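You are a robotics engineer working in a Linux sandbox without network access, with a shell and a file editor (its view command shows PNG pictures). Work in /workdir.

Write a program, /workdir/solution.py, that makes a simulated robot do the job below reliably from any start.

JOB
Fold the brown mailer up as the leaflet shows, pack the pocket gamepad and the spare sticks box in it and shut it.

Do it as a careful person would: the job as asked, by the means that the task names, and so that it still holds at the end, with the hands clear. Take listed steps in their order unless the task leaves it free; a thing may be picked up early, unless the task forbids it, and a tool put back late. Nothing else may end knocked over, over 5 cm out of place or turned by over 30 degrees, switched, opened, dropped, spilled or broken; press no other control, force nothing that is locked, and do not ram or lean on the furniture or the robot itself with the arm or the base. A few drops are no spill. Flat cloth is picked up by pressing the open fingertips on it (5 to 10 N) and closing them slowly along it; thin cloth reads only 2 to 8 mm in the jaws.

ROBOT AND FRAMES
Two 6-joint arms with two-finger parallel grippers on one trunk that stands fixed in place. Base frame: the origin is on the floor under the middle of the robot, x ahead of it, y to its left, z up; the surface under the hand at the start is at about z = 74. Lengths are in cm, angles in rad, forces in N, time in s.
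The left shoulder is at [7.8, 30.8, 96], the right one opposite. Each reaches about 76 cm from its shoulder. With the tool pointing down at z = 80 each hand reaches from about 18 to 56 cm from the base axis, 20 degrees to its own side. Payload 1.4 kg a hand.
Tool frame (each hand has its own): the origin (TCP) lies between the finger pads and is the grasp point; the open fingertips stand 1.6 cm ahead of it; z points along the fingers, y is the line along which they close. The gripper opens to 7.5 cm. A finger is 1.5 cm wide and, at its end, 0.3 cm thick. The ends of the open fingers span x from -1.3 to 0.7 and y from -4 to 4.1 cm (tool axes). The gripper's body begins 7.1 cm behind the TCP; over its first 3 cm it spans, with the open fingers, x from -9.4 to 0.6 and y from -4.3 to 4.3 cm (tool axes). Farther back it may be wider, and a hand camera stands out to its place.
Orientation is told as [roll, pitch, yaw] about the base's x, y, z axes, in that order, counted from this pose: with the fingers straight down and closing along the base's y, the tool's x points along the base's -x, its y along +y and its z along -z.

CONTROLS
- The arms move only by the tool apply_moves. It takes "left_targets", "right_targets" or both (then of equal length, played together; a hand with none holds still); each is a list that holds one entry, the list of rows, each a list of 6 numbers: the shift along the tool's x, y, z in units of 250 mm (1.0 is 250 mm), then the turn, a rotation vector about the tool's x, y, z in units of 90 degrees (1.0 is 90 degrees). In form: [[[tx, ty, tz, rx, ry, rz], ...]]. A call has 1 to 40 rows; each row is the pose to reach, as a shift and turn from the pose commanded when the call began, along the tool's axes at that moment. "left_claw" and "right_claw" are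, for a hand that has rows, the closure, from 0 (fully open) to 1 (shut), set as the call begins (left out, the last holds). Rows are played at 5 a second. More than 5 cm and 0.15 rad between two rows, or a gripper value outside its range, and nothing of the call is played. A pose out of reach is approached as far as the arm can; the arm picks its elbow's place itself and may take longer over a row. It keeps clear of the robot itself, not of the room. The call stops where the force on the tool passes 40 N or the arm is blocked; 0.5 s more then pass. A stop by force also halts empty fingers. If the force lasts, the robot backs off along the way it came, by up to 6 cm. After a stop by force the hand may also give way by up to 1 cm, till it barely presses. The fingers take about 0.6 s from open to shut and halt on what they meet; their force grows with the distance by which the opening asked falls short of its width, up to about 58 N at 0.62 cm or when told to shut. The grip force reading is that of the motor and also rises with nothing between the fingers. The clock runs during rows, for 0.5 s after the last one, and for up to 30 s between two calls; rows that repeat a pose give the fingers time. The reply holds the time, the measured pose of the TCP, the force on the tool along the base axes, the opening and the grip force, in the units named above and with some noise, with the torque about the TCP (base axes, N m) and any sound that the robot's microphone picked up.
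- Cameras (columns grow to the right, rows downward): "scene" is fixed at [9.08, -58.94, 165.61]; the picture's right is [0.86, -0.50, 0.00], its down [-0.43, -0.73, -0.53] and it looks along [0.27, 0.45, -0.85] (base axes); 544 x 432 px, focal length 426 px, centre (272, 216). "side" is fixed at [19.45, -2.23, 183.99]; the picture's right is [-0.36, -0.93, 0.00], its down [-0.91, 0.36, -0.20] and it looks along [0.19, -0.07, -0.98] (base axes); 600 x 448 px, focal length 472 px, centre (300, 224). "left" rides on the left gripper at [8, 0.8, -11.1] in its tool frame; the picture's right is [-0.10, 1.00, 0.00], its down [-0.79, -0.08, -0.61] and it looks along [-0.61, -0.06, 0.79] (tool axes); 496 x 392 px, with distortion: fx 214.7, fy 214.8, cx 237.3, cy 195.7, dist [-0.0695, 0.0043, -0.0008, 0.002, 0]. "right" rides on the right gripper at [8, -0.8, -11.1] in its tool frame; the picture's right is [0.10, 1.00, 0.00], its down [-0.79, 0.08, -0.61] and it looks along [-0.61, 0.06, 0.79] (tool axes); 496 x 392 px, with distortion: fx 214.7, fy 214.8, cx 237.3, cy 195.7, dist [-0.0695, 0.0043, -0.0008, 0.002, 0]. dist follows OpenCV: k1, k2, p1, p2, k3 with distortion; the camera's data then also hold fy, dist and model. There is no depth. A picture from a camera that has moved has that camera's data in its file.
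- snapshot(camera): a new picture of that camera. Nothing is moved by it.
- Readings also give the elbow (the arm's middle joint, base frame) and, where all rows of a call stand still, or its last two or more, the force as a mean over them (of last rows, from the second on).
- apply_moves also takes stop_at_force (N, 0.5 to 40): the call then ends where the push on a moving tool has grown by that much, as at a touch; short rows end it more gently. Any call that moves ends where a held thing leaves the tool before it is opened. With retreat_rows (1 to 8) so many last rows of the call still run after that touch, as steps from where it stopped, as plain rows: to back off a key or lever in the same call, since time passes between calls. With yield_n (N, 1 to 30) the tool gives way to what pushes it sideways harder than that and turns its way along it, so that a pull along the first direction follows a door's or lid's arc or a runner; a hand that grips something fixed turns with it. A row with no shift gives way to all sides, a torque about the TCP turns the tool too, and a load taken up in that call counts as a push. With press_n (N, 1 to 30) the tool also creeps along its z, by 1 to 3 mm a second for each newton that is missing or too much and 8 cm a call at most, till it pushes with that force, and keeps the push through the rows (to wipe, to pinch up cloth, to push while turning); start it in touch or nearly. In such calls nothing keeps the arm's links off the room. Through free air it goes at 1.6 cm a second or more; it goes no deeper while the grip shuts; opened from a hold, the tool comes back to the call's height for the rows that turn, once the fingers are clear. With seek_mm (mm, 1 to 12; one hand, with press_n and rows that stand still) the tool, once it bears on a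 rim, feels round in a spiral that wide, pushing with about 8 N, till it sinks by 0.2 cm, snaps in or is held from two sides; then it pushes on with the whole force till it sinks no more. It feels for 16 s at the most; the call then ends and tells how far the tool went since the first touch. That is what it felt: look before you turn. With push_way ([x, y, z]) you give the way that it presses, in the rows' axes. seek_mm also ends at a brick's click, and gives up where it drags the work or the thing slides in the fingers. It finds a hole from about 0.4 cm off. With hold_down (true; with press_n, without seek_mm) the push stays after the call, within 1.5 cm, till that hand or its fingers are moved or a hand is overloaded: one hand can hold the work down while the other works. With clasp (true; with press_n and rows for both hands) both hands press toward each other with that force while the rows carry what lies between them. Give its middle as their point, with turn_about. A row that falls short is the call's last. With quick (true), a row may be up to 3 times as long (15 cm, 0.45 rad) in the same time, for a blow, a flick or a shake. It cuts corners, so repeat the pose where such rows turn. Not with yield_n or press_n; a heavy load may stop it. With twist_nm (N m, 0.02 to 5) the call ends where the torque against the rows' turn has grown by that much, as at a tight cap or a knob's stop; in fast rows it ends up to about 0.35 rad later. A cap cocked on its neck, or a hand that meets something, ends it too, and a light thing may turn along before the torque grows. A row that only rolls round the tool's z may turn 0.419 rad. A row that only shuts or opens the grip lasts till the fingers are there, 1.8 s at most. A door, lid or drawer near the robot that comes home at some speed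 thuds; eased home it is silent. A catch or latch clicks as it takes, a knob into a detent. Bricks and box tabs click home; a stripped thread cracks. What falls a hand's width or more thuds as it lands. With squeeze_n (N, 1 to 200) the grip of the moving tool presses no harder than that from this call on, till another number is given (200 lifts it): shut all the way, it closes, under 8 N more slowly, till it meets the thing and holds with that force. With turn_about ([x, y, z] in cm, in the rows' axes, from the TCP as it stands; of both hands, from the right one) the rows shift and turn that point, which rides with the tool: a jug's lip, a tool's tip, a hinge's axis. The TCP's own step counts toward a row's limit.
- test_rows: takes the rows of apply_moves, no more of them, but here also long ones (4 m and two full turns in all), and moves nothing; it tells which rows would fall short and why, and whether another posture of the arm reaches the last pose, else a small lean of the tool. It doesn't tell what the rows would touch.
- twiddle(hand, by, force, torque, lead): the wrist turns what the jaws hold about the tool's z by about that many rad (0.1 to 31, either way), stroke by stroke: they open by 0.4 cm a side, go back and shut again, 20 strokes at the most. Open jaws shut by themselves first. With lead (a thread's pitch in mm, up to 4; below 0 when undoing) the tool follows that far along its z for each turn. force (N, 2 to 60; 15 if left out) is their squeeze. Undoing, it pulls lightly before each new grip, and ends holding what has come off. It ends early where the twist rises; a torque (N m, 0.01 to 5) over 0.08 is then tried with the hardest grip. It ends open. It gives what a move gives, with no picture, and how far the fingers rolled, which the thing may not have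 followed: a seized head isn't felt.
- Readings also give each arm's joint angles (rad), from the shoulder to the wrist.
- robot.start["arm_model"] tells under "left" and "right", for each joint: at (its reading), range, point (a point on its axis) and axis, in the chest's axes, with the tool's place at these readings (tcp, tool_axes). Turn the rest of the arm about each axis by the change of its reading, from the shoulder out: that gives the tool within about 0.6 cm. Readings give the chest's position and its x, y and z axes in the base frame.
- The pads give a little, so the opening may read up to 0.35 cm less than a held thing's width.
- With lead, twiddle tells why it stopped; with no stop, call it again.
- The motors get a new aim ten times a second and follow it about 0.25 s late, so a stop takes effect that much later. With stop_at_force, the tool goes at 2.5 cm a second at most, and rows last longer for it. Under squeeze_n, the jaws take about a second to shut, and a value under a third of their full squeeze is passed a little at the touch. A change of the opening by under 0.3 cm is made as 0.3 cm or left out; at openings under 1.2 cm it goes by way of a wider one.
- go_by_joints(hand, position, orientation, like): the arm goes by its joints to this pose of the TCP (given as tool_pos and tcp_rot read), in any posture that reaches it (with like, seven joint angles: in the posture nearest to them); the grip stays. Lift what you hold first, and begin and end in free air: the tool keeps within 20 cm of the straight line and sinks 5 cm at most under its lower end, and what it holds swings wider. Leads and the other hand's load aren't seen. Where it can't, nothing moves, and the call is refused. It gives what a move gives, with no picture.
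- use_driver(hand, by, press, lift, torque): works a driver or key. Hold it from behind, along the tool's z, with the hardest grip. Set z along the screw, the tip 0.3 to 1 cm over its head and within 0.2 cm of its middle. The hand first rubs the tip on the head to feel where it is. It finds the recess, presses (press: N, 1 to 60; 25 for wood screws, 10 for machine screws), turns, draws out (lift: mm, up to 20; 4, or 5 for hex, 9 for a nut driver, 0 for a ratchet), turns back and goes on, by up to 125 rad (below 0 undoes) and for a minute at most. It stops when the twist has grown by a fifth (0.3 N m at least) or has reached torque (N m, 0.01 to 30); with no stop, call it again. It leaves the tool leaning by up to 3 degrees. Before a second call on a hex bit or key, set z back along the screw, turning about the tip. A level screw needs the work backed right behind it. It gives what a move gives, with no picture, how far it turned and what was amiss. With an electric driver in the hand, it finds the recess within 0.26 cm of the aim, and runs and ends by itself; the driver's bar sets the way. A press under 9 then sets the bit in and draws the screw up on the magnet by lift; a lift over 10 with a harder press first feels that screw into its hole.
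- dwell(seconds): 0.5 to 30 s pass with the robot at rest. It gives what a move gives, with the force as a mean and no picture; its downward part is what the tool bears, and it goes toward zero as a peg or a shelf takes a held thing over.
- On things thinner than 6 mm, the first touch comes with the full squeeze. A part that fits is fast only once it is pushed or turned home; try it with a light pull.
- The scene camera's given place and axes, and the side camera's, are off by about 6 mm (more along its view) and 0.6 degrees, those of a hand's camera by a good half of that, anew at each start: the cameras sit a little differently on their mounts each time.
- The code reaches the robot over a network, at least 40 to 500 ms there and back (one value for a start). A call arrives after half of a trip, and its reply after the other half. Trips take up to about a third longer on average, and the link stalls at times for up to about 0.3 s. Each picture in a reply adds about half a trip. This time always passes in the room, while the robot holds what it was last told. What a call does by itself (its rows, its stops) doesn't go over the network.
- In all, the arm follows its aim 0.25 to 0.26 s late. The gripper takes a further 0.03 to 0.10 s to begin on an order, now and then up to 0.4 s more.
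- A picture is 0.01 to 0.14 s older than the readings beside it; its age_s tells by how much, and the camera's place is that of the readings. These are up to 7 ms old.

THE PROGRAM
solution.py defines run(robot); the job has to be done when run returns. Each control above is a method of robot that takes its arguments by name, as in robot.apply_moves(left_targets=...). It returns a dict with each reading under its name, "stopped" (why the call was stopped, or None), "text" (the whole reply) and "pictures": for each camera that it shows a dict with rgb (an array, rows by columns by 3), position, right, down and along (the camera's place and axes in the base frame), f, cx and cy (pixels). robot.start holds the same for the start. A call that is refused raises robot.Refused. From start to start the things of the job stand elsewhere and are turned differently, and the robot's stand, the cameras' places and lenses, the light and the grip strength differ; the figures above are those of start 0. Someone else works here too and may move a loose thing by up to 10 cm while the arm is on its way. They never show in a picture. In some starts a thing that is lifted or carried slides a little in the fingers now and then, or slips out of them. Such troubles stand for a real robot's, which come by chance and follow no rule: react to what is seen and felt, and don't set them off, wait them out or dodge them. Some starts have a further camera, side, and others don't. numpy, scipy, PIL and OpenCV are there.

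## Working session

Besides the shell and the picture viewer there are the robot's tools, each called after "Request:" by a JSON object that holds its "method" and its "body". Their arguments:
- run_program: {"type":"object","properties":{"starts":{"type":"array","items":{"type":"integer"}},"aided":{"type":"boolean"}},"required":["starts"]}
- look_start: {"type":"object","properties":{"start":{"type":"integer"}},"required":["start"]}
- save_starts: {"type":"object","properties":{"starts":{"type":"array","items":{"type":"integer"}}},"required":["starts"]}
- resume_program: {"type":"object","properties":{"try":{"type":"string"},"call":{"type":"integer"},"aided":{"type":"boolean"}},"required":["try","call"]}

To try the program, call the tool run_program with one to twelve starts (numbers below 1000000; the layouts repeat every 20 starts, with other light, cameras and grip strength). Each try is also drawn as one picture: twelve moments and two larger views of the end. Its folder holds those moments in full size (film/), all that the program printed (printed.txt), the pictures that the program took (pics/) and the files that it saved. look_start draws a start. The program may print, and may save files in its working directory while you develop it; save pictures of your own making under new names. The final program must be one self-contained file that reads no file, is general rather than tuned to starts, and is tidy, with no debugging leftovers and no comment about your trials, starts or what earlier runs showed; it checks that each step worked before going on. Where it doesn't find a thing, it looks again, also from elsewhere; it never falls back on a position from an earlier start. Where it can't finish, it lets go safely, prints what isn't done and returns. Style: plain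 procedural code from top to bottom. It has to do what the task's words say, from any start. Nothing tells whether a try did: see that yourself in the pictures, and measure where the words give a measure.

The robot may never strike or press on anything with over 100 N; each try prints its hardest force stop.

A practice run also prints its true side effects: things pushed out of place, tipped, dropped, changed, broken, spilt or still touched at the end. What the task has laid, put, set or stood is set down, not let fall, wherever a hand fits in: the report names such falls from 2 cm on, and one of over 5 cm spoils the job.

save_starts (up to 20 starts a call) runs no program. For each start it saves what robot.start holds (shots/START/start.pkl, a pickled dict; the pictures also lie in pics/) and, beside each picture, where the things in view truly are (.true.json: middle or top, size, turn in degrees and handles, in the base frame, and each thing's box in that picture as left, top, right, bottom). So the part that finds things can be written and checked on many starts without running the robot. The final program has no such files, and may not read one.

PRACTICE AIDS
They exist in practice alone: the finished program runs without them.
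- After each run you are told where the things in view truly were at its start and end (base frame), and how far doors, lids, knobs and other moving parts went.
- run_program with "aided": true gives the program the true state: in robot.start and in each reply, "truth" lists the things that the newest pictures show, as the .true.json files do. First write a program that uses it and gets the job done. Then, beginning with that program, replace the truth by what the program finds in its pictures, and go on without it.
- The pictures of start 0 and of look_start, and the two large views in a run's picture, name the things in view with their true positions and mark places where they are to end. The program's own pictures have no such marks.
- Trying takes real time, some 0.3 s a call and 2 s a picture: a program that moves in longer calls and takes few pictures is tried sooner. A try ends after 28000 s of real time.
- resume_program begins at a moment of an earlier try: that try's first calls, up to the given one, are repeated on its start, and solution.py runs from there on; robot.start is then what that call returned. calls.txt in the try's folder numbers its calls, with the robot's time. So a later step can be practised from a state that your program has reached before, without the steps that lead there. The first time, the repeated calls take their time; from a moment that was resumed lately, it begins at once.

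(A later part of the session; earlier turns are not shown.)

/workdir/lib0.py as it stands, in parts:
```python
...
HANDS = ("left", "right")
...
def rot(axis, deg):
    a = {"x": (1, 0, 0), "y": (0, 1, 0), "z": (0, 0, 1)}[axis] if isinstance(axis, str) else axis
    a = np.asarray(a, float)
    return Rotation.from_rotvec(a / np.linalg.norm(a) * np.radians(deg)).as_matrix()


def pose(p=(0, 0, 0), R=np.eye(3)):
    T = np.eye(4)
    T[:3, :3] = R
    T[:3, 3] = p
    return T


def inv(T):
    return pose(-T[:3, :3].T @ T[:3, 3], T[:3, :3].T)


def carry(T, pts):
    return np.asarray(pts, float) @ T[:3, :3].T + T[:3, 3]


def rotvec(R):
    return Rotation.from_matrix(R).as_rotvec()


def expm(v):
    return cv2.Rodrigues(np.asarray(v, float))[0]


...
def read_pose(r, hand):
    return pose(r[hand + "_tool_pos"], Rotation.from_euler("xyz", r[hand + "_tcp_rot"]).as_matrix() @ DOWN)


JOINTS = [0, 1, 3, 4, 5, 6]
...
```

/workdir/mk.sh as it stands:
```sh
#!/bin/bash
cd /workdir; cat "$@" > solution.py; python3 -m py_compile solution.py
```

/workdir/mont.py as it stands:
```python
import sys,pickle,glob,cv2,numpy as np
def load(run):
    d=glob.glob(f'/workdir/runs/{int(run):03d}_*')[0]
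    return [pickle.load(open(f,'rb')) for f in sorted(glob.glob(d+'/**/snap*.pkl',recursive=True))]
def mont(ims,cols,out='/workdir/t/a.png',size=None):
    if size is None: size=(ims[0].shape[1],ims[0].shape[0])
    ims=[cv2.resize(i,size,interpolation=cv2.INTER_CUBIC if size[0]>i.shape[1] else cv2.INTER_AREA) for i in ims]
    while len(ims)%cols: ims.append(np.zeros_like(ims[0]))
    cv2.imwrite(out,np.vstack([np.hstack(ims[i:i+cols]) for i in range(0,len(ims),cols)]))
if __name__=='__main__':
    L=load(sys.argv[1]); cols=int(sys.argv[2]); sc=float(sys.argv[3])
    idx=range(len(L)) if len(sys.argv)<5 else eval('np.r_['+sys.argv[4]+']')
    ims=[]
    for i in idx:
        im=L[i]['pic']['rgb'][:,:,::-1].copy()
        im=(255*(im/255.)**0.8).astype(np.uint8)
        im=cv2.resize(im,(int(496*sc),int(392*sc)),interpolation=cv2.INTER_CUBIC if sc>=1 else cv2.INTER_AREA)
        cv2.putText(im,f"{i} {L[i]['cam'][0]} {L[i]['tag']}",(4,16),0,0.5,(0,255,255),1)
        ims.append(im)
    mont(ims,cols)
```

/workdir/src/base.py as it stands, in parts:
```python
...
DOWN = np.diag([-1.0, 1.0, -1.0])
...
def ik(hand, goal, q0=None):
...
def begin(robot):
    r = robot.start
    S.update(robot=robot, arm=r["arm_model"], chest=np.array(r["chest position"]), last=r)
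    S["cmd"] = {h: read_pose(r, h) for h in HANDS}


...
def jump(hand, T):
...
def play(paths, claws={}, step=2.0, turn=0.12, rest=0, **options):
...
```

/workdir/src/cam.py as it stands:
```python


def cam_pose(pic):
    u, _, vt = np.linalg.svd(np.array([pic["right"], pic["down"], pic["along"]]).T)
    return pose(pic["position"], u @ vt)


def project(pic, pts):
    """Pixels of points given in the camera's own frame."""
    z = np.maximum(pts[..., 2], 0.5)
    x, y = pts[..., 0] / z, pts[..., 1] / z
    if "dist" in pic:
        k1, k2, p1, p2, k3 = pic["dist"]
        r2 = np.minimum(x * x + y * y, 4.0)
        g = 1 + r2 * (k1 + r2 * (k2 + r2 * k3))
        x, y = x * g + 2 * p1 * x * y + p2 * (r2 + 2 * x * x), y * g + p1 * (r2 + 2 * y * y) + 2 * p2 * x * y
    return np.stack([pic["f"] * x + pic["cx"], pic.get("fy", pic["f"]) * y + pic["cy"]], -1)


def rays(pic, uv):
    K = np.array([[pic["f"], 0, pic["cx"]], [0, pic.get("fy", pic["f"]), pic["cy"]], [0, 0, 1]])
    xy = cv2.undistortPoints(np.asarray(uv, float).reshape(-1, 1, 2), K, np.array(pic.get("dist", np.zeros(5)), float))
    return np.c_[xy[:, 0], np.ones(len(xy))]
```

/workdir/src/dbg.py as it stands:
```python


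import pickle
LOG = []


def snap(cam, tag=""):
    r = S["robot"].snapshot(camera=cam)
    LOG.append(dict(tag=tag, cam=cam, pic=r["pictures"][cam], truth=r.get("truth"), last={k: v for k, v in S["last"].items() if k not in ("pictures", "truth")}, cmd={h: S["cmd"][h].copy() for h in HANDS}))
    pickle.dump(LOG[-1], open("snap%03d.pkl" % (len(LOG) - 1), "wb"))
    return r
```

View /workdir/t/a.png

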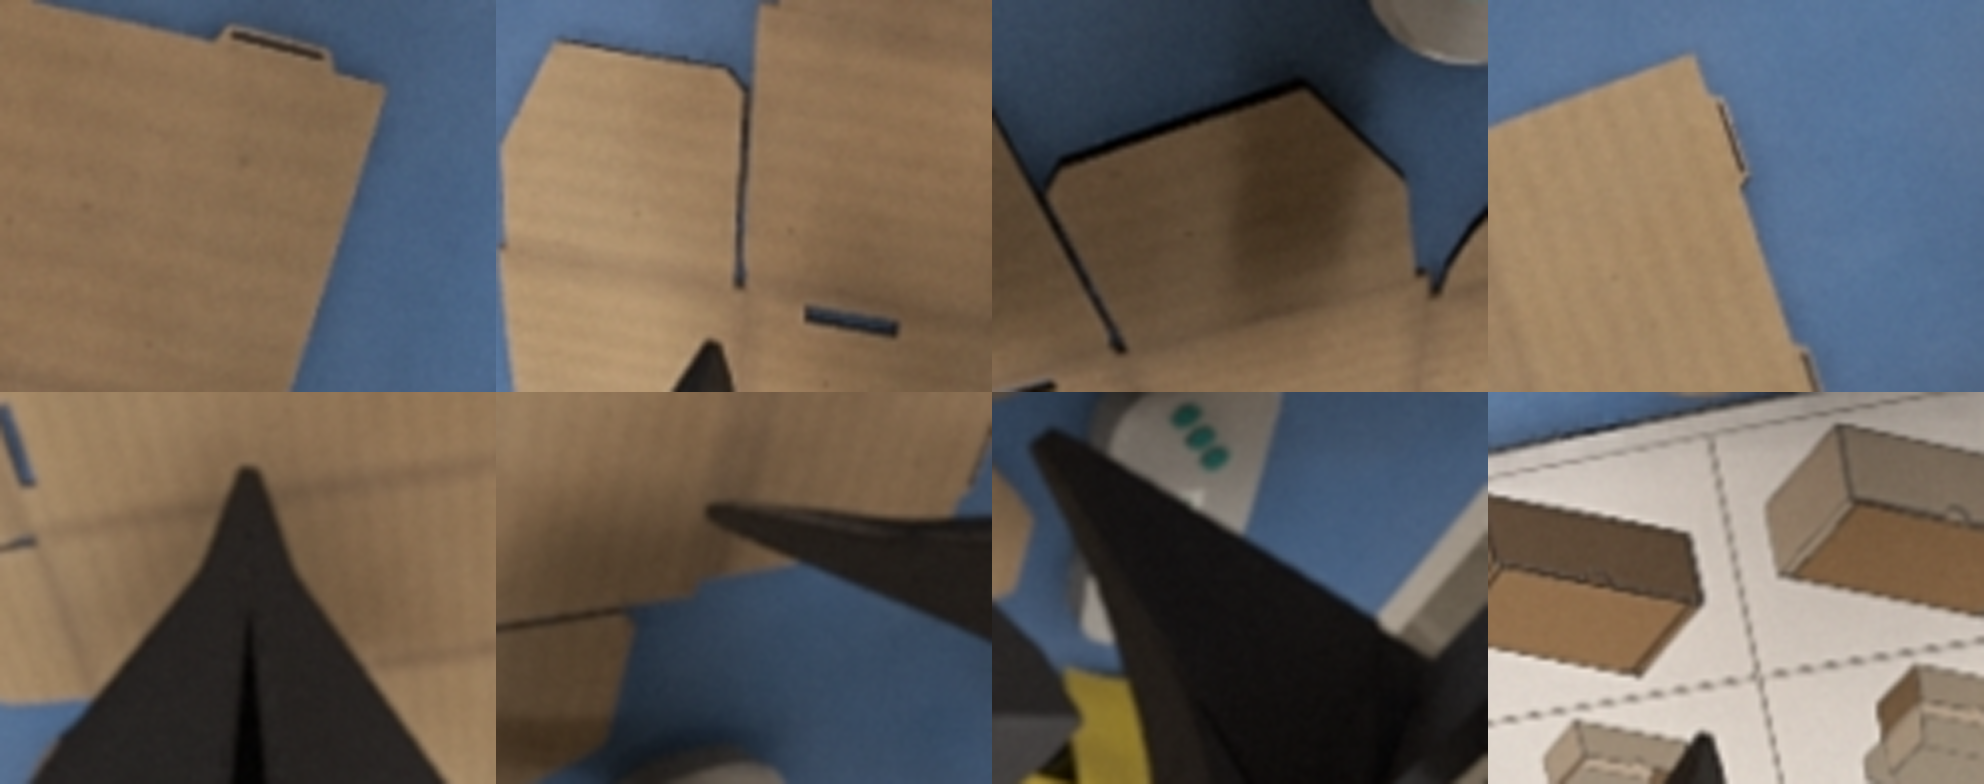

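```bash
cd /workdir; cat > src/model.py <<'EOF'


# The mailer's own frame: origin under the middle of its floor, x toward the lid, y to the left, z up.
CARD = 0.3


def make_panels():
    """name: (parent, a point on the crease, the way out from the crease, outline in the flat blank)."""
    P = {"floor": (None, (0, 0), (1, 0), [(-5.66, -9.82), (5.66, -9.82), (5.66, 9.82), (-5.66, 9.82)])}
    for n, e in (("front", -1), ("back", 1)):
        P[n] = ("floor", (5.66 * e, 0), (e, 0), [(5.66 * e, -9.5), (11.95 * e, -9.5), (11.95 * e, 9.5), (5.66 * e, 9.5)])
    P["lid"] = ("back", (11.95, 0), (1, 0), [(11.95, -8.67), (22.95, -8.67), (22.95, 8.67), (11.95, 8.67)])
    half = [(22.95, 8.2), (26.5, 8.2), (27.55, 7.92), (28.32, 7.15), (28.6, 6.1)]
    P["tuck"] = ("lid", (22.95, 0), (1, 0), half + [(x, -y) for x, y in half[::-1]])
    for n, s in (("L", 1), ("R", -1)):
        for wall, e in (("front", -1), ("back", 1)):
            ear = [(6.0, 9.5), (6.0, 14.3), (6.4, 14.7), (10.1, 14.7), (11.5, 12.3), (11.7, 9.5)]
            P[wall + n] = (wall, (0, 9.5 * s), (0, s), [(x * e, y * s) for x, y in ear])
        for kind, parent, y0, y1, x0, x1 in (("outer", "floor", 9.82, 16.13, 5.8, 5.8), ("top", "outer" + n, 16.13, 16.8, 5.4, 5.35),
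                                             ("inner", "top" + n, 16.8, 22.9, 5.35, 5.05)):
            P[kind + n] = (parent, (0, y0 * s), (0, s), [(-x0, y0 * s), (-x1, y1 * s), (x1, y1 * s), (x0, y0 * s)])
        wing = [(12.25, 8.67), (12.45, 9.6), (12.9, 10.6), (14.3, 12.25), (16.9, 14.1), (20.3, 14.1), (22.2, 8.67)]
        P["wing" + n] = ("lid", (0, 8.67 * s), (0, s), [(x, y * s) for x, y in wing])
    return P


PANELS = make_panels()
CREASES = [n for n in PANELS if n != "floor"]


def frames(angles):
    """Where each panel of the flat blank goes with the creases at these angles (degrees)."""
    F = {"floor": np.eye(4)}
    for n in CREASES:
        parent, at, out, _ = PANELS[n]
        R = expm(np.array([out[1], -out[0], 0.0]) * np.radians(angles.get(n, 0.0)))
        p = np.array([at[0], at[1], CARD / 2])
        F[n] = F[parent] @ pose(p - R @ p, R)
    return F


def make_edges(gap=0.6):
    """Points along the cut edges: panel, place in the flat blank, and the way out of the card."""
    rows = []
    for k, (n, (_, _, _, outline)) in enumerate(PANELS.items()):
        pts = np.array(outline, float)
        lines = [(a, b, pts.mean(0), 1) for a, b in zip(pts[:-1], pts[1:])]
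        if n == "floor":
            lines = [(np.array([1.9 * e, y * s]), np.array([4.05 * e, y * s]), np.array([3 * e, 9.17 * s]), -1)
                     for e in (1, -1) for s in (1, -1) for y in (8.93,)]
        elif n in ("back", "lid") or n[:3] == "top":
            lines = []
        elif n == "front":
            arc = [np.array([-11.95 + 1.1 * np.cos(a), 1.1 * np.sin(a)]) for a in np.radians([-75, -37, 0, 37, 75])]
            lines = [(np.array([-11.95, 1.3 * s]), np.array([-11.95, 9.4 * s]), pts.mean(0), 1) for s in (1, -1)]
            lines += [(a, b, np.array([-11.95, 0]), -1) for a, b in zip(arc[:-1], arc[1:])]
        elif n[:5] == "outer":
            lines = [lines[0], lines[2]]
        elif n[:5] == "inner":
            y = pts[1, 1]
            lines = [lines[0], lines[2]] + [(np.array([a, y]), np.array([b, y]), pts.mean(0), 1) for a, b in ((-5, -4.2), (-1.7, 1.7), (4.2, 5))]
        for a, b, middle, sign in lines:
            count = max(1, int(round(np.linalg.norm(b - a) / gap)))
            out = np.array([b[1] - a[1], a[0] - b[0]]) / np.linalg.norm(b - a)
            out *= sign * np.sign(out @ (a - middle))
            rows += [[k, *(a + (b - a) * (i + 0.5) / count), *out] for i in range(count)]
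    return np.array(rows)


EDGES = make_edges()
EOF
cat > src/fit0.py <<'EOF'


def sample(img, uv):
    uv = uv.astype(np.float32) - np.float32(0.5)
    return cv2.remap(img, uv[..., 0], uv[..., 1], cv2.INTER_LINEAR, borderMode=cv2.BORDER_REPLICATE)


def flat_fit(pic, CB, reaches=(25, 18, 12, 8, 5, 3, 2, 2)):
    im = cv2.GaussianBlur(pic["rgb"].astype(np.float32), (0, 0), 0.7)
    red = im[..., 0]
    warm = np.clip((np.log((red + 8) / (im[..., 2] + 8)) - 0.15) / 0.25, 0, 1) * np.clip((red - 45) / 30, 0, 1)
    blue = np.clip((np.log((im[..., 2] + 8) / (red + 8)) - 0.1) / 0.2, 0, 1)
    H, W = red.shape
    P = np.c_[EDGES[:, 1:3], np.full(len(EDGES), CARD)]
    N = np.c_[EDGES[:, 3:5], np.zeros(len(EDGES))]
    Tg = np.cross(N, [0, 0, 1])
    for reach in reaches:
        Q = carry(CB, P)
        uv = project(pic, Q)
        t = project(pic, carry(CB, P + 0.1 * Tg)) - uv
        n = np.c_[t[:, 1], -t[:, 0]] / (np.linalg.norm(t, axis=1)[:, None] + 1e-9)
        n *= np.sign(np.sum(n * (project(pic, carry(CB, P + 0.1 * N)) - uv), 1))[:, None]
        d = np.arange(-reach - 4, reach + 4.01, 0.5)
        line = uv[:, None] + d[None, :, None] * n[:, None]
        r, w, b = sample(red, line), sample(warm, line), sample(blue, line)
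        g = (r[:, 7:-9] - r[:, 9:-7]) / (r[:, 4:-12] + 20) * w[:, 3:-13]
        if reach > 4:
            g = g * np.maximum(b[:, 16:], b[:, 12:-4])
        d = d[8:-8]
        k = np.argmax(g * np.exp(-0.5 * (d / reach) ** 2), 1)
        i = np.arange(len(k))
        k1 = np.clip(k, 1, len(d) - 2)
        den = g[i, k1 - 1] - 2 * g[i, k1] + g[i, k1 + 1]
        off = d[k1] + 0.25 * np.clip((g[i, k1 - 1] - g[i, k1 + 1]) / np.minimum(den, -1e-6), -2, 2)
        ok = (g[i, k] > 0.06) & (uv[:, 0] > 3) & (uv[:, 0] < W - 3) & (uv[:, 1] > 3) & (uv[:, 1] < H - 3) & (Q[:, 2] > 3)
        J = np.stack([np.sum((project(pic, Q + 1e-3 * dq) - uv) * n, 1) / 1e-3 for dq in
                      [np.eye(3)[j] for j in range(3)] + [np.cross(np.eye(3)[j], Q) for j in range(3)]], 1)
        x = np.zeros(6)
        for _ in range(6):
            e = off - J @ x
            wt = ok / (1 + (e / max(0.5, reach / 4)) ** 2)
            A = J.T @ (wt[:, None] * J) + np.diag([1, 1, 1, 100, 100, 100]) * reach ** 2 / 4
            x = np.linalg.solve(A, J.T @ (wt * off))
        CB = pose(x[:3], expm(x[3:])) @ CB
    e = off - J @ x
    return CB, ok & (np.abs(e) < 1), e, uv
EOF
cat src/base.py src/cam.py src/model.py src/fit0.py > lib0.py
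cat > t/fit1.py <<'EOF'
import sys; sys.path.insert(0,'/workdir')
from lib0 import *
from mont import *
np.set_printoptions(precision=2,suppress=True,linewidth=200)
L=load(3)
B=pose([34,-6.4,74],rot('z',12.1))
ims=[]
for i,l in enumerate(L[:13]):
    pic=l['pic']; C=cam_pose(pic)
    CB,ok,e,uv=flat_fit(pic,inv(C)@B)
    Ct=B@inv(CB)
    if l['cam'] in HANDS:
        T=read_pose(l['last'],l['cam']); M=inv(T)@C; Tt=Ct@inv(M)
        print(i,l['cam'],ok.sum(),'%.2f'%e[ok].std(),'cam',Ct[:3,3]-C[:3,3],'tcp',Tt[:3,3]-T[:3,3],np.degrees(rotvec(Ct[:3,:3]@C[:3,:3].T)),'read-cmd',T[:3,3]-l['cmd'][l['cam']][:3,3],M[:3,3])
    else: print(i,ok.sum(),e[ok].std(),Ct[:3,3]-C[:3,3],np.degrees(rotvec(Ct[:3,:3]@C[:3,:3].T)))
    im=cv2.resize(pic['rgb'][:,:,::-1],None,fx=2,fy=2)
    for p,o in zip(uv,ok): cv2.circle(im,(int(p[0]*2),int(p[1]*2)),1,(0,255,0) if o else (0,0,255),-1)
    ims.append(im)
mont([ims[i] for i in (1,3,7,11)],2,size=(744,588))
EOF
python3 t/fit1.py
```

```text
0 312 0.26966341137921385 [-0.22  0.42 -0.32] [-0.02 -0.38  0.33]
1 left 311 0.29 cam [0.45 1.23 0.69] tcp [-0.15  0.83  0.31] [ 0.45  2.73 -3.63] read-cmd [-0.16 -0.14  0.28] [  8.07   0.65 -11.04]
2 left 239 0.28 cam [0.51 1.25 0.69] tcp [-0.08  0.84  0.3 ] [ 0.41  2.73 -3.55] read-cmd [-0.07 -0.37  0.45] [  8.07   0.7  -11.02]
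3 left 191 0.28 cam [1.35 1.32 0.41] tcp [0.4  1.34 0.16] [ 0.89  2.8  -3.22] read-cmd [-0.13  0.05 -0.36] [  7.97   0.72 -11.05]
4 left 205 0.31 cam [1.06 1.3  0.91] tcp [0.48 0.67 0.9 ] [-2.48  2.3  -1.87] read-cmd [0.31 0.23 0.23] [  8.04   0.68 -11.03]
5 left 151 0.33 cam [0.07 1.44 0.3 ] tcp [-0.42  0.97 -0.33] [ 2.12  3.04 -3.94] read-cmd [-0.08 -0.36  0.09] [  8.08   0.67 -11.05]
6 left 70 0.21 cam [ 0.2   2.05 -0.38] tcp [-0.02  1.35 -1.19] [ 3.92  3.14 -3.8 ] read-cmd [ 0.03  0.03 -0.87] [  8.06   0.7  -11.12]
7 right 308 0.33 cam [ 1.09  0.11 -0.1 ] tcp [ 0.37 -0.57 -0.6 ] [-0.59  3.79 -4.37] read-cmd [-0.16  0.18 -0.26] [  8.02  -0.74 -11.02]
8 right 212 0.32 cam [ 1.17  0.08 -0.11] tcp [ 0.47 -0.61 -0.64] [-0.55  3.84 -4.33] read-cmd [-0.01  0.09  0.47] [  7.99  -0.77 -11.  ]
9 right 219 0.36 cam [ 0.15 -0.28 -0.31] tcp [-0.03 -0.81 -0.69] [-1.5   3.65 -4.42] read-cmd [-0.07  0.07 -0.36] [  7.99  -0.78 -11.  ]
10 right 127 0.25 cam [1.19 0.33 0.01] tcp [ 0.49 -0.18 -0.13] [-1.41  3.18 -4.54] read-cmd [ 1.19 -0.04 -0.88] [  8.02  -0.76 -11.02]
11 left 269 0.36 cam [ 1.02  0.99 -0.14] tcp [ 0.28  1.06 -0.21] [ 0.3   0.19 -3.22] read-cmd [ 0.49 -0.21  0.67] [  7.98   0.72 -11.01]
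12 right 222 0.31 cam [ 1.09 -0.01 -0.18] tcp [ 0.38 -0.78 -0.69] [-1.16  3.78 -4.09] read-cmd [-0.04  0.24 -0.15] [  8.05  -0.77 -10.98]
```

View /workdir/t/a.png

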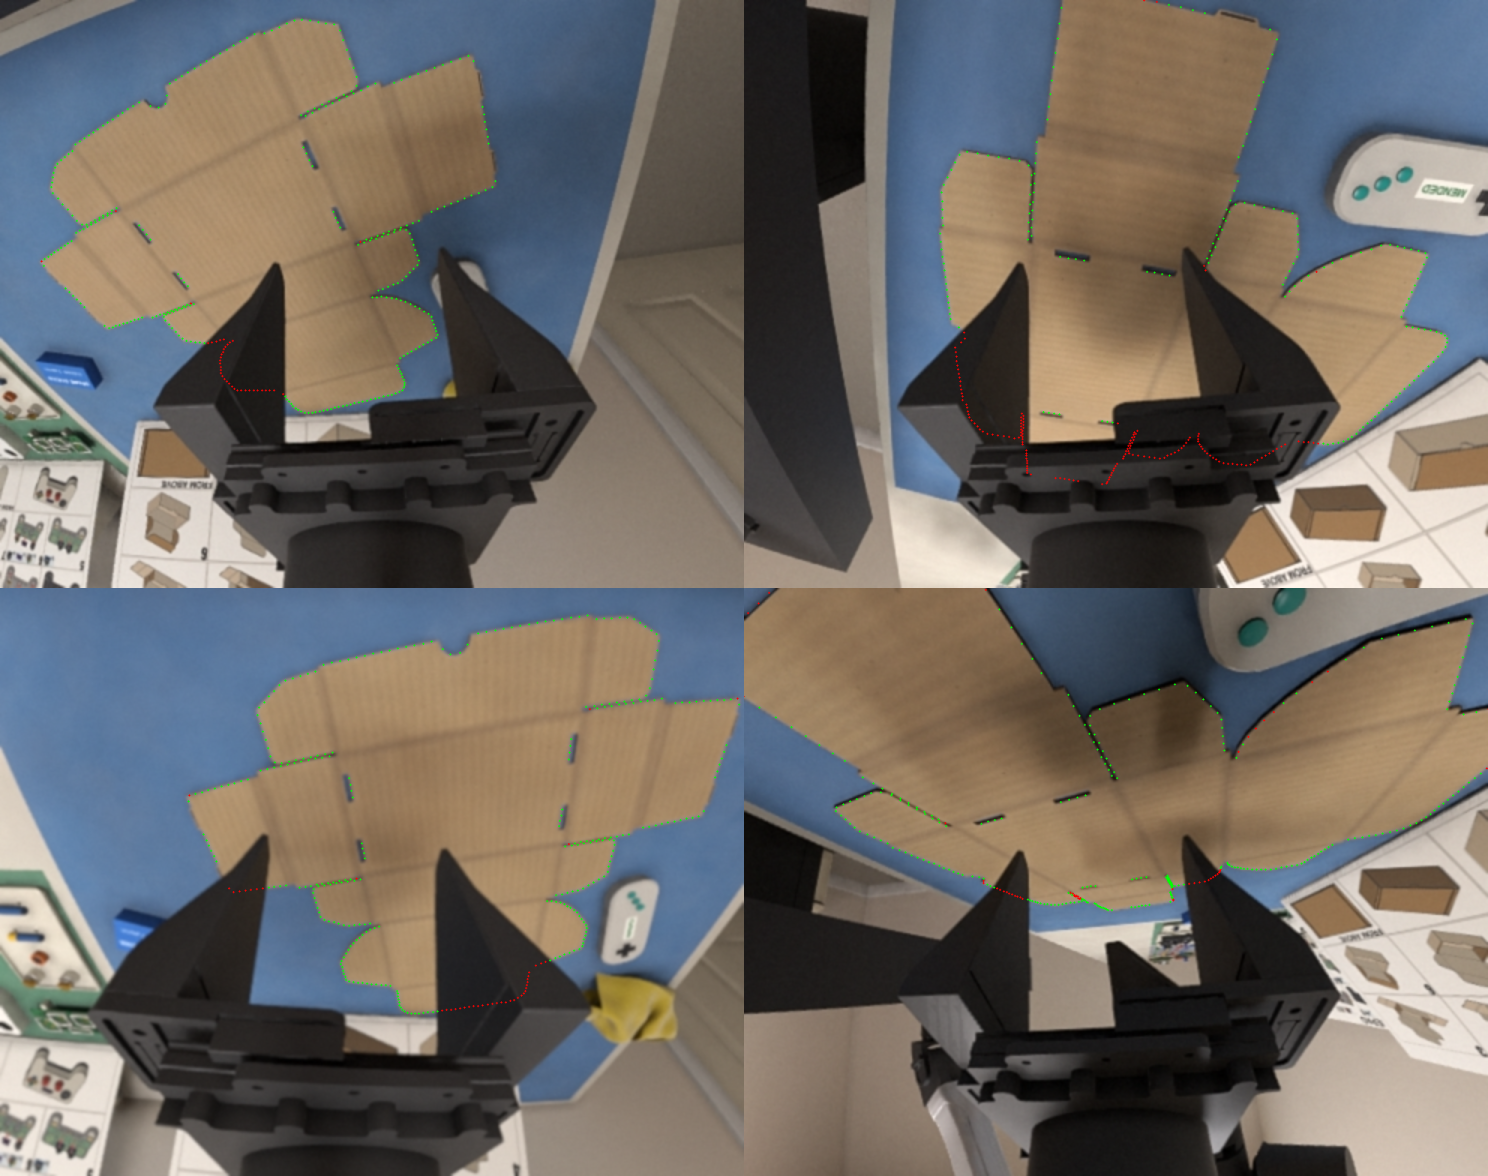

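```bash
cd /workdir; cat > src/e3.py <<'EOF'


def run(robot):
    begin(robot)
    m = [t for t in robot.start["truth"] if t["name"] == "brown mailer"][0]
    c = np.array(m["centre"])
    rng = np.random.default_rng(int(c[0] * 10))
    for h, s in (("left", 1), ("right", -1)):
        jump(h, pose((25, 45 * s, 95), DOWN))
    snap("side", "flat"); snap("scene", "flat")
    for h, s in (("left", 1), ("right", -1)):
        n = 0
        T = pose((c[0], c[1] + 5 * s, 88), DOWN)
        jump(h, T)
        while n < 26:
            R = rot("z", -s * rng.uniform(-30, 100)) @ rot("y", rng.uniform(-40, 25)) @ rot("x", rng.uniform(-35, 35)) @ DOWN
            T = pose((c[0] + rng.uniform(-6, 12), c[1] + s * rng.uniform(-5, 15), rng.uniform(81, 90)), R)
            q, e, mg = ik(h, T)
            if e > 0.1 or mg < 0.2 or q[2] < 0.9 or carry(T, [8, 0, -11])[0] < 17 or carry(T, [-4, 0, -16])[0] < 22:
                continue
            try:
                jump(h, T)
            except robot.Refused as ex:
                print(ex); continue
            play({h: [T]}, rest=2)
            snap(h, "cal")
            if n % 4 == 3:
                d = rng.normal(size=3); d *= 1.5 / np.linalg.norm(d)
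                play({h: [pose(d) @ T @ pose(R=expm(rng.normal(size=3) * 0.06)), T]}, rest=1)
                snap(h, "again")
            n += 1
        for cl in (0.5, 1):
            play({h: [T]}, {h: cl}, rest=3)
            snap(h, "claw")
        jump(h, pose((25, 45 * s, 95), DOWN))
EOF
./mk.sh src/base.py src/dbg.py src/e3.py
```

```text
(no output)
```

Request:
{"method": "run_program", "body": {"starts": [12,14], "aided": true}}

```text
start 12: the program ran to its end; ended at 212 s after 196 calls; force stops 0; side effects: none; picture: runs/004_start12/film.png
truly, at the start (base frame, cm): brown mailer middle [32.8, -0.5, 74.1], turned -87.0 degrees; pocket gamepad middle [43.8, 21.8, 74.8], turned -158.0 degrees; brown mailer inside top [33.2, -0.5, 74.3], turned -87.0 degrees; spare sticks box middle [45.4, -32.0, 75.0], turned -119.0 degrees; brown mailer right wall top middle [33.5, -17.0, 74.1], turned to 0.0 degrees (shut 90.0, open 0.0); brown mailer right inner wall middle [33.6, -20.4, 74.1], turned to 0.0 degrees (shut 90.0, open 0.0); brown mailer left wall top middle [32.0, 15.9, 74.1], turned to 0.0 degrees (shut 90.0, open 0.0); brown mailer right outer wall middle [33.3, -13.5, 74.1], turned to -0.0 degrees (shut 90.0, open 0.0); brown mailer left inner wall middle [31.9, 19.4, 74.1], turned to 0.0 degrees (shut 90.0, open 0.0); brown mailer left outer wall middle [32.2, 12.5, 74.1], turned to -0.0 degrees (shut 90.0, open 0.0); brown mailer left back ear middle [40.9, 11.8, 74.1], turned to 0.0 degrees (shut 90.0, open 0.0); brown mailer right back ear middle [41.9, -12.1, 74.1], turned to 0.0 degrees (shut 90.0, open 0.0); brown mailer right front ear middle [24.6, -12.9, 74.1], turned to -0.0 degrees (shut 90.0, open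 0.0); brown mailer left front ear middle [23.6, 11.1, 74.1], turned to -0.0 degrees (shut 90.0, open 0.0); brown mailer left lid wing middle [49.8, 11.3, 74.1], turned to 0.0 degrees (shut 90.0, open 0.0); brown mailer right lid wing middle [50.7, -10.8, 74.1], turned to 0.0 degrees (shut 90.0, open 0.0)
truly, at the end (base frame, cm): brown mailer middle [32.8, -0.5, 74.1], turned -87.0 degrees; pocket gamepad middle [43.8, 21.8, 74.8], turned -158.0 degrees; brown mailer inside top [33.2, -0.5, 74.3], turned -87.0 degrees; spare sticks box middle [45.4, -32.0, 75.0], turned -119.0 degrees; battery cell middle [46.3, -49.4, 74.9], turned -90.0 degrees; battery cell middle [50.3, -49.4, 74.9], turned -90.0 degrees; brown mailer left inner wall middle [31.9, 19.4, 74.1], turned to 0.0 degrees (shut 90.0, open 0.0); brown mailer right inner wall middle [33.6, -20.4, 74.1], turned to 0.0 degrees (shut 90.0, open 0.0); inner parts tray middle [51.5, -49.4, 74.4], turned -90.0 degrees; speaker middle [53.7, -49.4, 74.9], turned -90.0 degrees; brown mailer right wall top middle [33.5, -17.0, 74.1], turned to 0.0 degrees (shut 90.0, open 0.0); brown mailer left wall top middle [32.0, 15.9, 74.1], turned to 0.0 degrees (shut 90.0, open 0.0); rumble motor middle [57.1, -46.8, 75.4], turned -90.0 degrees; lower shell middle [48.0, -67.0, 75.8], turned -90.0 degrees; rumble motor middle [57.1, -52.0, 75.4], turned -90.0 degrees; brown mailer right front ear middle [24.6, -12.9, 74.1], turned to -0.0 degrees (shut 90.0, open 0.0)
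truly, parts that move: brown mailer right wall top turns from 90 (shut) to 0 (open) degrees: 0 at the start, 0 to 0 on the way, 0 at the end; brown mailer right inner wall turns from 90 (shut) to 0 (open) degrees: 0 at the start, 0 to 0 on the way, 0 at the end; brown mailer left wall top turns from 90 (shut) to 0 (open) degrees: 0 at the start, 0 to 0 on the way, 0 at the end; brown mailer right outer wall turns from 90 (shut) to 0 (open) degrees: -0 at the start, -0 to -0 on the way, -0 at the end; brown mailer left inner wall turns from 90 (shut) to 0 (open) degrees: 0 at the start, 0 to 0 on the way, 0 at the end; brown mailer left outer wall turns from 90 (shut) to 0 (open) degrees: -0 at the start, -0 to -0 on the way, -0 at the end; brown mailer left back ear turns from 90 (shut) to 0 (open) degrees: 0 at the start, 0 to 0 on the way, 0 at the end; brown mailer right back ear turns from 90 (shut) to 0 (open) degrees: 0 at the start, 0 to 0 on the way, 0 at the end

start 14: the program ran to its end; ended at 165 s after 196 calls; force stops 0; side effects: none; picture: runs/004_start14/film.png
truly, at the start (base frame, cm): brown mailer middle [32.4, 6.5, 74.1], turned -100.0 degrees; pocket gamepad middle [48.9, 26.4, 74.8], turned -73.0 degrees; brown mailer inside top [32.8, 6.5, 74.3], turned -100.0 degrees; spare sticks box middle [49.4, -21.7, 75.0], turned -83.0 degrees; battery cell middle [46.3, -44.4, 74.9], turned -90.0 degrees; battery cell middle [50.3, -44.4, 74.9], turned -90.0 degrees; inner parts tray middle [51.5, -44.4, 74.4], turned -90.0 degrees; speaker middle [53.7, -44.4, 74.9], turned -90.0 degrees; lower shell middle [48.1, -62.0, 75.8], turned -90.0 degrees; rumble motor middle [57.1, -41.8, 75.4], turned -90.0 degrees;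 rumble motor middle [57.1, -47.0, 75.4], turned -90.0 degrees; brown mailer left inner wall middle [35.7, 26.2, 74.1], turned to 0.0 degrees (shut 90.0, open 0.0); brown mailer right inner wall middle [29.1, -13.1, 74.1], turned to 0.0 degrees (shut 90.0, open 0.0); brown mailer left wall top middle [35.1, 22.8, 74.1], turned to 0.0 degrees (shut 90.0, open 0.0); brown mailer right wall top middle [29.7, -9.7, 74.1], turned to 0.0 degrees (shut 90.0, open 0.0); brown mailer left front ear middle [25.8, 19.8, 74.1], turned to -0.0 degrees (shut 90.0, open 0.0)
truly, at the end (base frame, cm): brown mailer middle [32.4, 6.5, 74.1], turned -100.0 degrees; pocket gamepad middle [48.9, 26.4, 74.8], turned -73.0 degrees; brown mailer inside top [32.8, 6.5, 74.3], turned -100.0 degrees; spare sticks box middle [49.4, -21.7, 75.0], turned -83.0 degrees; battery cell middle [46.3, -44.4, 74.9], turned -90.0 degrees; brown mailer left inner wall middle [35.7, 26.2, 74.1], turned to 0.0 degrees (shut 90.0, open 0.0); battery cell middle [50.3, -44.4, 74.9], turned -90.0 degrees; brown mailer left wall top middle [35.1, 22.8, 74.1], turned to 0.0 degrees (shut 90.0, open 0.0); brown mailer left front ear middle [25.8, 19.8, 74.1], turned to -0.0 degrees (shut 90.0, open 0.0); inner parts tray middle [51.5, -44.4, 74.4], turned -90.0 degrees; brown mailer left outer wall middle [34.6, 19.3, 74.1], turned to -0.0 degrees (shut 90.0, open 0.0); speaker middle [53.7, -44.4, 74.9], turned -90.0 degrees; lower shell middle [48.1, -62.0, 75.8], turned -90.0 degrees; rumble motor middle [57.1, -47.0, 75.4], turned -90.0 degrees; rumble motor middle [57.1, -41.8, 75.4], turned -90.0 degrees; brown mailer right inner wall middle [29.1, -13.1, 74.1], turned to 0.0 degrees (shut 90.0, open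 0.0)
truly, parts that move: brown mailer left inner wall turns from 90 (shut) to 0 (open) degrees: 0 at the start, 0 to 0 on the way, 0 at the end; brown mailer right inner wall turns from 90 (shut) to 0 (open) degrees: 0 at the start, 0 to 0 on the way, 0 at the end; brown mailer left wall top turns from 90 (shut) to 0 (open) degrees: 0 at the start, 0 to 0 on the way, 0 at the end; brown mailer right wall top turns from 90 (shut) to 0 (open) degrees: 0 at the start, 0 to 0 on the way, 0 at the end; brown mailer left front ear turns from 90 (shut) to 0 (open) degrees: -0 at the start, -0 to -0 on the way, -0 at the end; brown mailer left outer wall turns from 90 (shut) to 0 (open) degrees: -0 at the start, -0 to -0 on the way, -0 at the end; brown mailer front wall turns from 90 (shut) to 0 (open) degrees: 0 at the start, 0 to 0 on the way, 0 at the end; brown mailer back wall turns from 90 (shut) to 0 (open) degrees: -0 at the start, -0 to -0 on the way, -0 at the end
```

```bash
ls /workdir/runs
```

```text
002_start0
003_start0
004_start12
004_start14
```

```bash
cd /workdir; sed -i "s|d=glob.glob(f'/workdir/runs/{int(run):03d}_\*')\[0\]|run=str(run).split('_'); d=glob.glob(f'/workdir/runs/{int(run[0]):03d}_*'+('start'+run[1] if len(run)>1 else ''))[0]|" mont.py
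cat > t/cal1.py <<'EOF'
import sys; sys.path.insert(0,'/workdir')
from lib0 import *
from mont import *
import types
np.set_printoptions(precision=2,suppress=True,linewidth=200)
out={}
for s in (12,14):
    L=load(f'4_{s}')
    r=pickle.load(open(f'shots/{s}/start.pkl','rb')); begin(types.SimpleNamespace(start=r))
    th={}
    for l in L:
        for t in l['truth']: th[t['name']]=t
    A=[];Bq=[]
    for n,p in {'brown mailer':(0,0),'brown mailer left inner wall':(0,19.915),'brown mailer right inner wall':(0,-19.915),'brown mailer left wall top':(0,16.48),'brown mailer right wall top':(0,-16.48),'brown mailer lid':(17.42,0),'brown mailer back wall':(8.78,0),'brown mailer front wall':(-8.78,0),'brown mailer left outer wall':(0,13),'brown mailer right outer wall':(0,-13)}.items():
        if n in th: A.append(p);Bq.append(th[n]['centre'][:2])
    A=np.array(A)@[1,1j];Bq=np.array(Bq)@[1,1j]
    w=np.vdot(A-A.mean(),Bq-Bq.mean()); w/=abs(w); c=Bq.mean()-w*A.mean()
    B=pose([c.real,c.imag,74],rot('z',np.degrees(np.angle(w))))
    D=[]
    for i,l in enumerate(L):
        pic=l['pic']; C=cam_pose(pic)
        CB,ok,e,uv=flat_fit(pic,inv(C)@B,(35,30,25,18,12,8,5,3,2,2,2))
        Ct=B@inv(CB)
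        if l['cam'] in HANDS:
            h=l['cam']; T=read_pose(l['last'],h)
            q=np.array(l['last'][h+'_joint angles'])[JOINTS]
            qc=ik(h,l['cmd'][h],q)[0]
            qt=ik(h,Ct@inv(C)@T,q)[0]
            D.append(dict(h=h,q=q,qc=qc,C=C,Ct=Ct,T=T,n=ok.sum(),F=l['last'][h+'_contact_force'],tag=l['tag'],cmd=l['cmd'][h]))
            if s==12: print(i,h[0],l['tag'][0:2],ok.sum(),'%.2f'%e[ok].std(),'true-read q',np.degrees(qt-q),'read-cmd',np.degrees(q-qc))
    out[s]=(B,D)
pickle.dump(out,open('t/cal.pkl','wb'))
EOF
python3 t/cal1.py
```

```text
2 l ca 259 0.31 true-read q [-1.2  -1.51  1.38  1.72 -2.9  -2.8 ] read-cmd [ 0.35  0.88 -0.49  0.61  0.47  0.41]
3 l ca 252 0.33 true-read q [-1.18 -1.58  1.    1.69 -3.01 -2.31] read-cmd [-0.23  0.66 -0.25 -0.34 -0.44 -0.36]
4 l ca 215 0.31 true-read q [-0.49 -0.98  1.05  1.11 -2.85 -2.28] read-cmd [-0.23  0.77  0.66  0.71 -0.48 -0.46]
5 l ca 214 0.36 true-read q [-1.17 -1.43  1.21  1.41 -2.61 -2.5 ] read-cmd [ 0.31 -0.9   0.69 -0.68  0.55  0.16]
6 l ag 215 0.35 true-read q [-1.12 -1.41  1.07  1.55 -2.79 -2.5 ] read-cmd [ 0.32 -0.22  0.3  -0.12 -0.14  0.23]
7 l ca 223 0.38 true-read q [-0.97 -0.76  0.74  1.05 -2.89 -1.98] read-cmd [-0.23 -0.95  0.71 -0.62 -0.55 -0.44]
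8 l ca 200 0.32 true-read q [-0.67 -0.42  0.94  0.77 -2.81 -2.3 ] read-cmd [-0.3   1.04 -0.29  0.35 -0.44 -0.39]
9 l ca 164 0.28 true-read q [-1.59 -1.11  0.78  2.46 -2.86 -3.49] read-cmd [-0.04 -0.87  0.65 -0.67  0.4   0.4 ]
10 l ca 231 0.31 true-read q [-0.86 -0.46 -0.97  2.18 -3.16 -2.18] read-cmd [ 0.13  0.83 -0.66 -0.26 -0.17 -0.42]
11 l ag 239 0.29 true-read q [-1.06 -0.52 -0.98  2.18 -3.08 -2.24] read-cmd [-0.27  0.55 -0.09  0.08 -0.29 -0.19]
12 l ca 211 0.37 true-read q [-1.06 -0.8  -0.44  2.14 -3.05 -2.5 ] read-cmd [ 0.27 -0.89  0.5  -0.56  0.73  0.29]
13 l ca 252 0.33 true-read q [-1.49 -0.93  0.08  1.79 -2.81 -2.79] read-cmd [-0.22  0.88 -0.29 -0.58 -0.64  0.37]
14 l ca 194 0.35 true-read q [-1.73 -1.4   1.02  2.26 -2.69 -3.2 ] read-cmd [-0.09  0.93 -0.66  0.54  0.59 -0.37]
15 l ca 226 0.34 true-read q [-1.12 -0.84 -0.02  1.76 -2.79 -2.52] read-cmd [-0.38 -0.62  0.6   0.82 -0.69 -0.45]
16 l ag 223 0.32 true-read q [-1.13 -0.91  0.12  1.69 -2.78 -2.49] read-cmd [-0.43 -0.21  0.6  -0.09 -0.58 -0.5 ]
17 l ca 177 0.31 true-read q [-0.94  0.87 -1.5   0.97 -2.54 -2.01] read-cmd [-0.31  1.05 -0.43 -0.32 -0.56 -0.42]
18 l ca 258 0.31 true-read q [-0.94  0.24 -1.46  1.7  -2.54 -2.2 ] read-cmd [ 0.19  0.88 -0.54  0.49  0.53  0.24]
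19 l ca 176 0.29 true-read q [-0.84 -0.53 -0.38  1.61 -2.79 -2.35] read-cmd [ 0.27 -0.94  0.54  0.33  0.39  0.4 ]
20 l ca 219 0.33 true-read q [-1.34 -0.84  0.28  1.61 -2.88 -2.13] read-cmd [-0.22  0.74 -0.24 -0.57 -0.48  0.35]
21 l ag 216 0.34 true-read q [-1.19 -0.94  0.56  1.42 -2.91 -2.11] read-cmd [-0.21  0.74 -0.63  0.62 -0.48 -0.46]
22 l ca 158 0.31 true-read q [-0.78  0.17 -0.01  1.01 -2.69 -2.17] read-cmd [-0.26 -0.81  0.61  0.16 -0.32 -0.42]
23 l ca 169 0.33 true-read q [-1.31 -1.51  0.91  1.95 -3.15 -2.76] read-cmd [-0.1   0.94 -0.2   0.43  0.41  0.23]
24 l ca 170 0.29 true-read q [-0.62 -0.   -0.23  1.2  -2.78 -2.7 ] read-cmd [-0.09  1.    0.57 -0.52 -0.49 -0.35]
25 l ca 189 0.27 true-read q [-1.04  0.8  -1.8   1.44 -2.21 -2.13] read-cmd [-0.26 -0.82  0.76 -0.5   0.32 -0.35]
26 l ag 197 0.28 true-read q [-1.09  0.65 -1.89  1.55 -2.26 -2.05] read-cmd [-0.38 -1.1   0.76 -0.72  0.31 -0.35]
27 l ca 217 0.31 true-read q [-0.71 -1.04  0.25  1.89 -3.1  -2.17] read-cmd [ 0.29  1.07 -0.82  0.81 -0.4   0.33]
28 l ca 277 0.32 true-read q [-1.04 -0.67 -0.74  2.05 -2.68 -2.8 ] read-cmd [ 0.21  0.96 -0.88  0.89  0.46 -0.54]
29 l ca 183 0.27 true-read q [-0.79 -1.06 -0.5   1.98 -2.82 -2.35] read-cmd [ 0.12 -0.51  0.55  0.64  0.24  0.43]
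30 l ca 208 0.32 true-read q [-1.1  -1.05  0.04  1.77 -3.03 -2.45] read-cmd [ 0.26 -0.83  0.71 -0.59  0.51  0.33]
31 l ag 210 0.31 true-read q [-1.4  -1.02 -0.09  1.81 -2.95 -2.5 ] read-cmd [-0.02 -0.94  1.05 -0.99  0.4   0.21]
32 l ca 245 0.33 true-read q [-1.09 -0.94 -0.11  2.37 -3.05 -2.74] read-cmd [ 0.16  0.47 -0.57  0.45  0.31 -0.73]
33 l ca 209 0.34 true-read q [-0.54 -0.94  1.53  1.1  -2.67 -2.26] read-cmd [-0.04  0.87 -0.61  0.82 -0.37 -0.5 ]
34 l cl 207 0.29 true-read q [-0.55 -0.95  1.42  1.15 -2.67 -2.28] read-cmd [-0.04  0.88 -0.49  0.82 -0.37 -0.5 ]
35 l cl 210 0.30 true-read q [-0.54 -0.94  1.43  1.13 -2.64 -2.26] read-cmd [-0.04  0.88 -0.49  0.82 -0.37 -0.5 ]
36 r ca 189 0.34 true-read q [ 0.34 -0.03  0.18 -0.21  1.59  2.25] read-cmd [ 0.1  -0.67 -0.41  0.5  -0.25 -0.43]
37 r ca 217 0.30 true-read q [0.25 0.04 0.29 0.09 2.01 2.12] read-cmd [-0.05  0.66 -0.39  0.34  0.56 -0.18]
38 r ca 162 0.31 true-read q [ 0.12  0.15 -0.28  0.32  1.38  2.06] read-cmd [-0.24 -0.44  0.03 -0.07 -0.4   0.38]
39 r ca 221 0.31 true-read q [ 0.68 -0.03 -0.1   0.22  1.67  2.26] read-cmd [ 0.33  0.9  -0.56  0.67 -0.33 -0.28]
40 r ag 225 0.33 true-read q [ 0.65 -0.03 -0.09  0.18  1.7   2.28] read-cmd [0.32 0.11 0.47 0.55 0.57 0.3 ]
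41 r ca 211 0.35 true-read q [ 0.58  0.01  0.01 -0.59  1.84  2.3 ] read-cmd [ 0.17 -0.91  0.55 -0.4   0.36 -0.3 ]
42 r ca 191 0.32 true-read q [ 0.2   0.03  0.26 -0.45  1.48  1.97] read-cmd [ 0.05  0.94 -0.86  0.55 -0.11  0.6 ]
43 r ca 221 0.32 true-read q [ 0.64  0.26 -0.21 -0.14  1.85  2.45] read-cmd [ 0.09 -0.81  0.48 -0.49  0.35  0.34]
44 r ca 248 0.36 true-read q [ 0.81  0.06 -0.04 -0.09  1.93  2.59] read-cmd [ 0.09  0.93 -0.4   0.5   0.24  0.42]
45 r ag 244 0.33 true-read q [ 0.39  0.07 -0.01 -0.01  1.81  2.52] read-cmd [-0.31  0.82  0.92 -0.81 -0.38  0.36]
46 r ca 216 0.35 true-read q [ 0.56 -0.03 -0.02 -0.17  1.99  2.69] read-cmd [-0.15  1.03 -0.59 -0.54 -0.52  0.46]
47 r ca 215 0.34 true-read q [ 0.45 -0.01  0.16 -0.28  1.81  2.18] read-cmd [ 0.03 -0.86  0.63 -0.73 -0.36 -0.38]
48 r ca 259 0.31 true-read q [ 0.14 -0.08  0.04 -0.05  1.64  2.1 ] read-cmd [-0.33  0.81 -0.33  0.43 -0.68 -0.61]
49 r ca 190 0.33 true-read q [ 0.38  0.01  0.23 -0.29  1.61  2.37] read-cmd [-0.35 -0.73  0.26 -0.33 -0.57  0.63]
50 r ag 183 0.35 true-read q [ 0.23  0.14  0.21 -0.25  1.68  2.3 ] read-cmd [-0.12  1.78 -0.36  0.58  0.52  0.45]
51 r ca 287 0.35 true-read q [ 0.73 -0.08  0.05 -0.07  1.71  2.44] read-cmd [ 0.29  0.89 -0.7   0.89  0.49  0.21]
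52 r ca 237 0.34 true-read q [ 0.8  -0.12 -0.04  0.16  2.03  2.36] read-cmd [ 0.35 -0.53  0.52  0.48  0.59  0.34]
53 r ca 129 0.32 true-read q [ 0.33 -0.04 -0.21  0.27  1.33  2.1 ] read-cmd [ 0.37 -0.73  0.54 -0.48 -0.35 -0.39]
54 r ca 116 0.27 true-read q [ 0.07  0.39 -0.91  0.7   1.31  2.6 ] read-cmd [-0.16 -1.04  0.74 -0.9  -0.39 -0.49]
55 r ag 118 0.27 true-read q [ 0.07  0.38 -1.    0.66  1.16  2.54] read-cmd [-0.28 -1.04  1.25 -1.   -0.39 -0.32]
56 r ca 275 0.34 true-read q [ 0.2  -0.14  0.39 -0.38  1.98  2.27] read-cmd [-0.17  1.09 -0.5   0.74  0.45  0.4 ]
57 r ca 214 0.33 true-read q [ 0.82 -0.04 -0.14  0.25  2.07  2.43] read-cmd [ 0.31  0.84 -0.69  0.81  0.31  0.25]
58 r ca 238 0.31 true-read q [ 0.02 -0.07  0.22 -0.02  1.49  1.83] read-cmd [-0.17 -0.52  0.27 -0.37 -0.26 -0.22]
59 r ca 209 0.32 true-read q [ 0.31 -0.03  0.03  0.05  1.85  2.3 ] read-cmd [ 0.04 -0.54  0.51 -0.47  0.31  0.17]
60 r ag 210 0.33 true-read q [ 0.43 -0.1   0.14  0.06  1.82  2.2 ] read-cmd [ 0.16 -0.25  0.41  0.61  0.31  0.11]
61 r ca 214 0.35 true-read q [ 0.16 -0.12  0.04 -0.04  1.53  2.19] read-cmd [-0.   -0.77  0.61  0.02 -0.46 -0.48]
62 r ca 160 0.30 true-read q [ 0.77 -0.36  0.74 -0.45  1.89  2.44] read-cmd [ 0.24 -0.84  0.53 -0.54  0.41  0.11]
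63 r ca 215 0.33 true-read q [ 0.64  0.01 -0.04 -0.25  1.76  2.39] read-cmd [ 0.14  0.99 -0.44  0.79 -0.6  -0.42]
64 r ca 262 0.32 true-read q [ 0.08 -0.16  0.46 -0.18  1.49  1.98] read-cmd [-0.1   0.91 -0.4   0.47 -0.45 -0.5 ]
65 r ag 258 0.32 true-read q [ 0.39 -0.23  0.48 -0.21  1.53  2.11] read-cmd [ 0.3   1.13 -0.85  0.98  0.34  0.19]
66 r ca 210 0.33 true-read q [ 0.41 -0.07  0.42 -0.54  2.04  2.32] read-cmd [ 0.13 -0.99  0.81 -0.82  0.22  0.52]
67 r ca 163 0.34 true-read q [ 0.35  0.08  0.13 -0.01  1.18  1.85] read-cmd [ 0.22  1.03 -0.47  0.5  -0.53  0.48]
68 r cl 163 0.34 true-read q [0.46 0.11 0.03 0.12 1.4  2.04] read-cmd [ 0.22  1.03 -0.47  0.51 -0.53  0.25]
69 r cl 162 0.34 true-read q [0.25 0.16 0.1  0.11 1.06 1.92] read-cmd [ 0.22  0.92 -0.47  0.51 -0.3   0.26]
```

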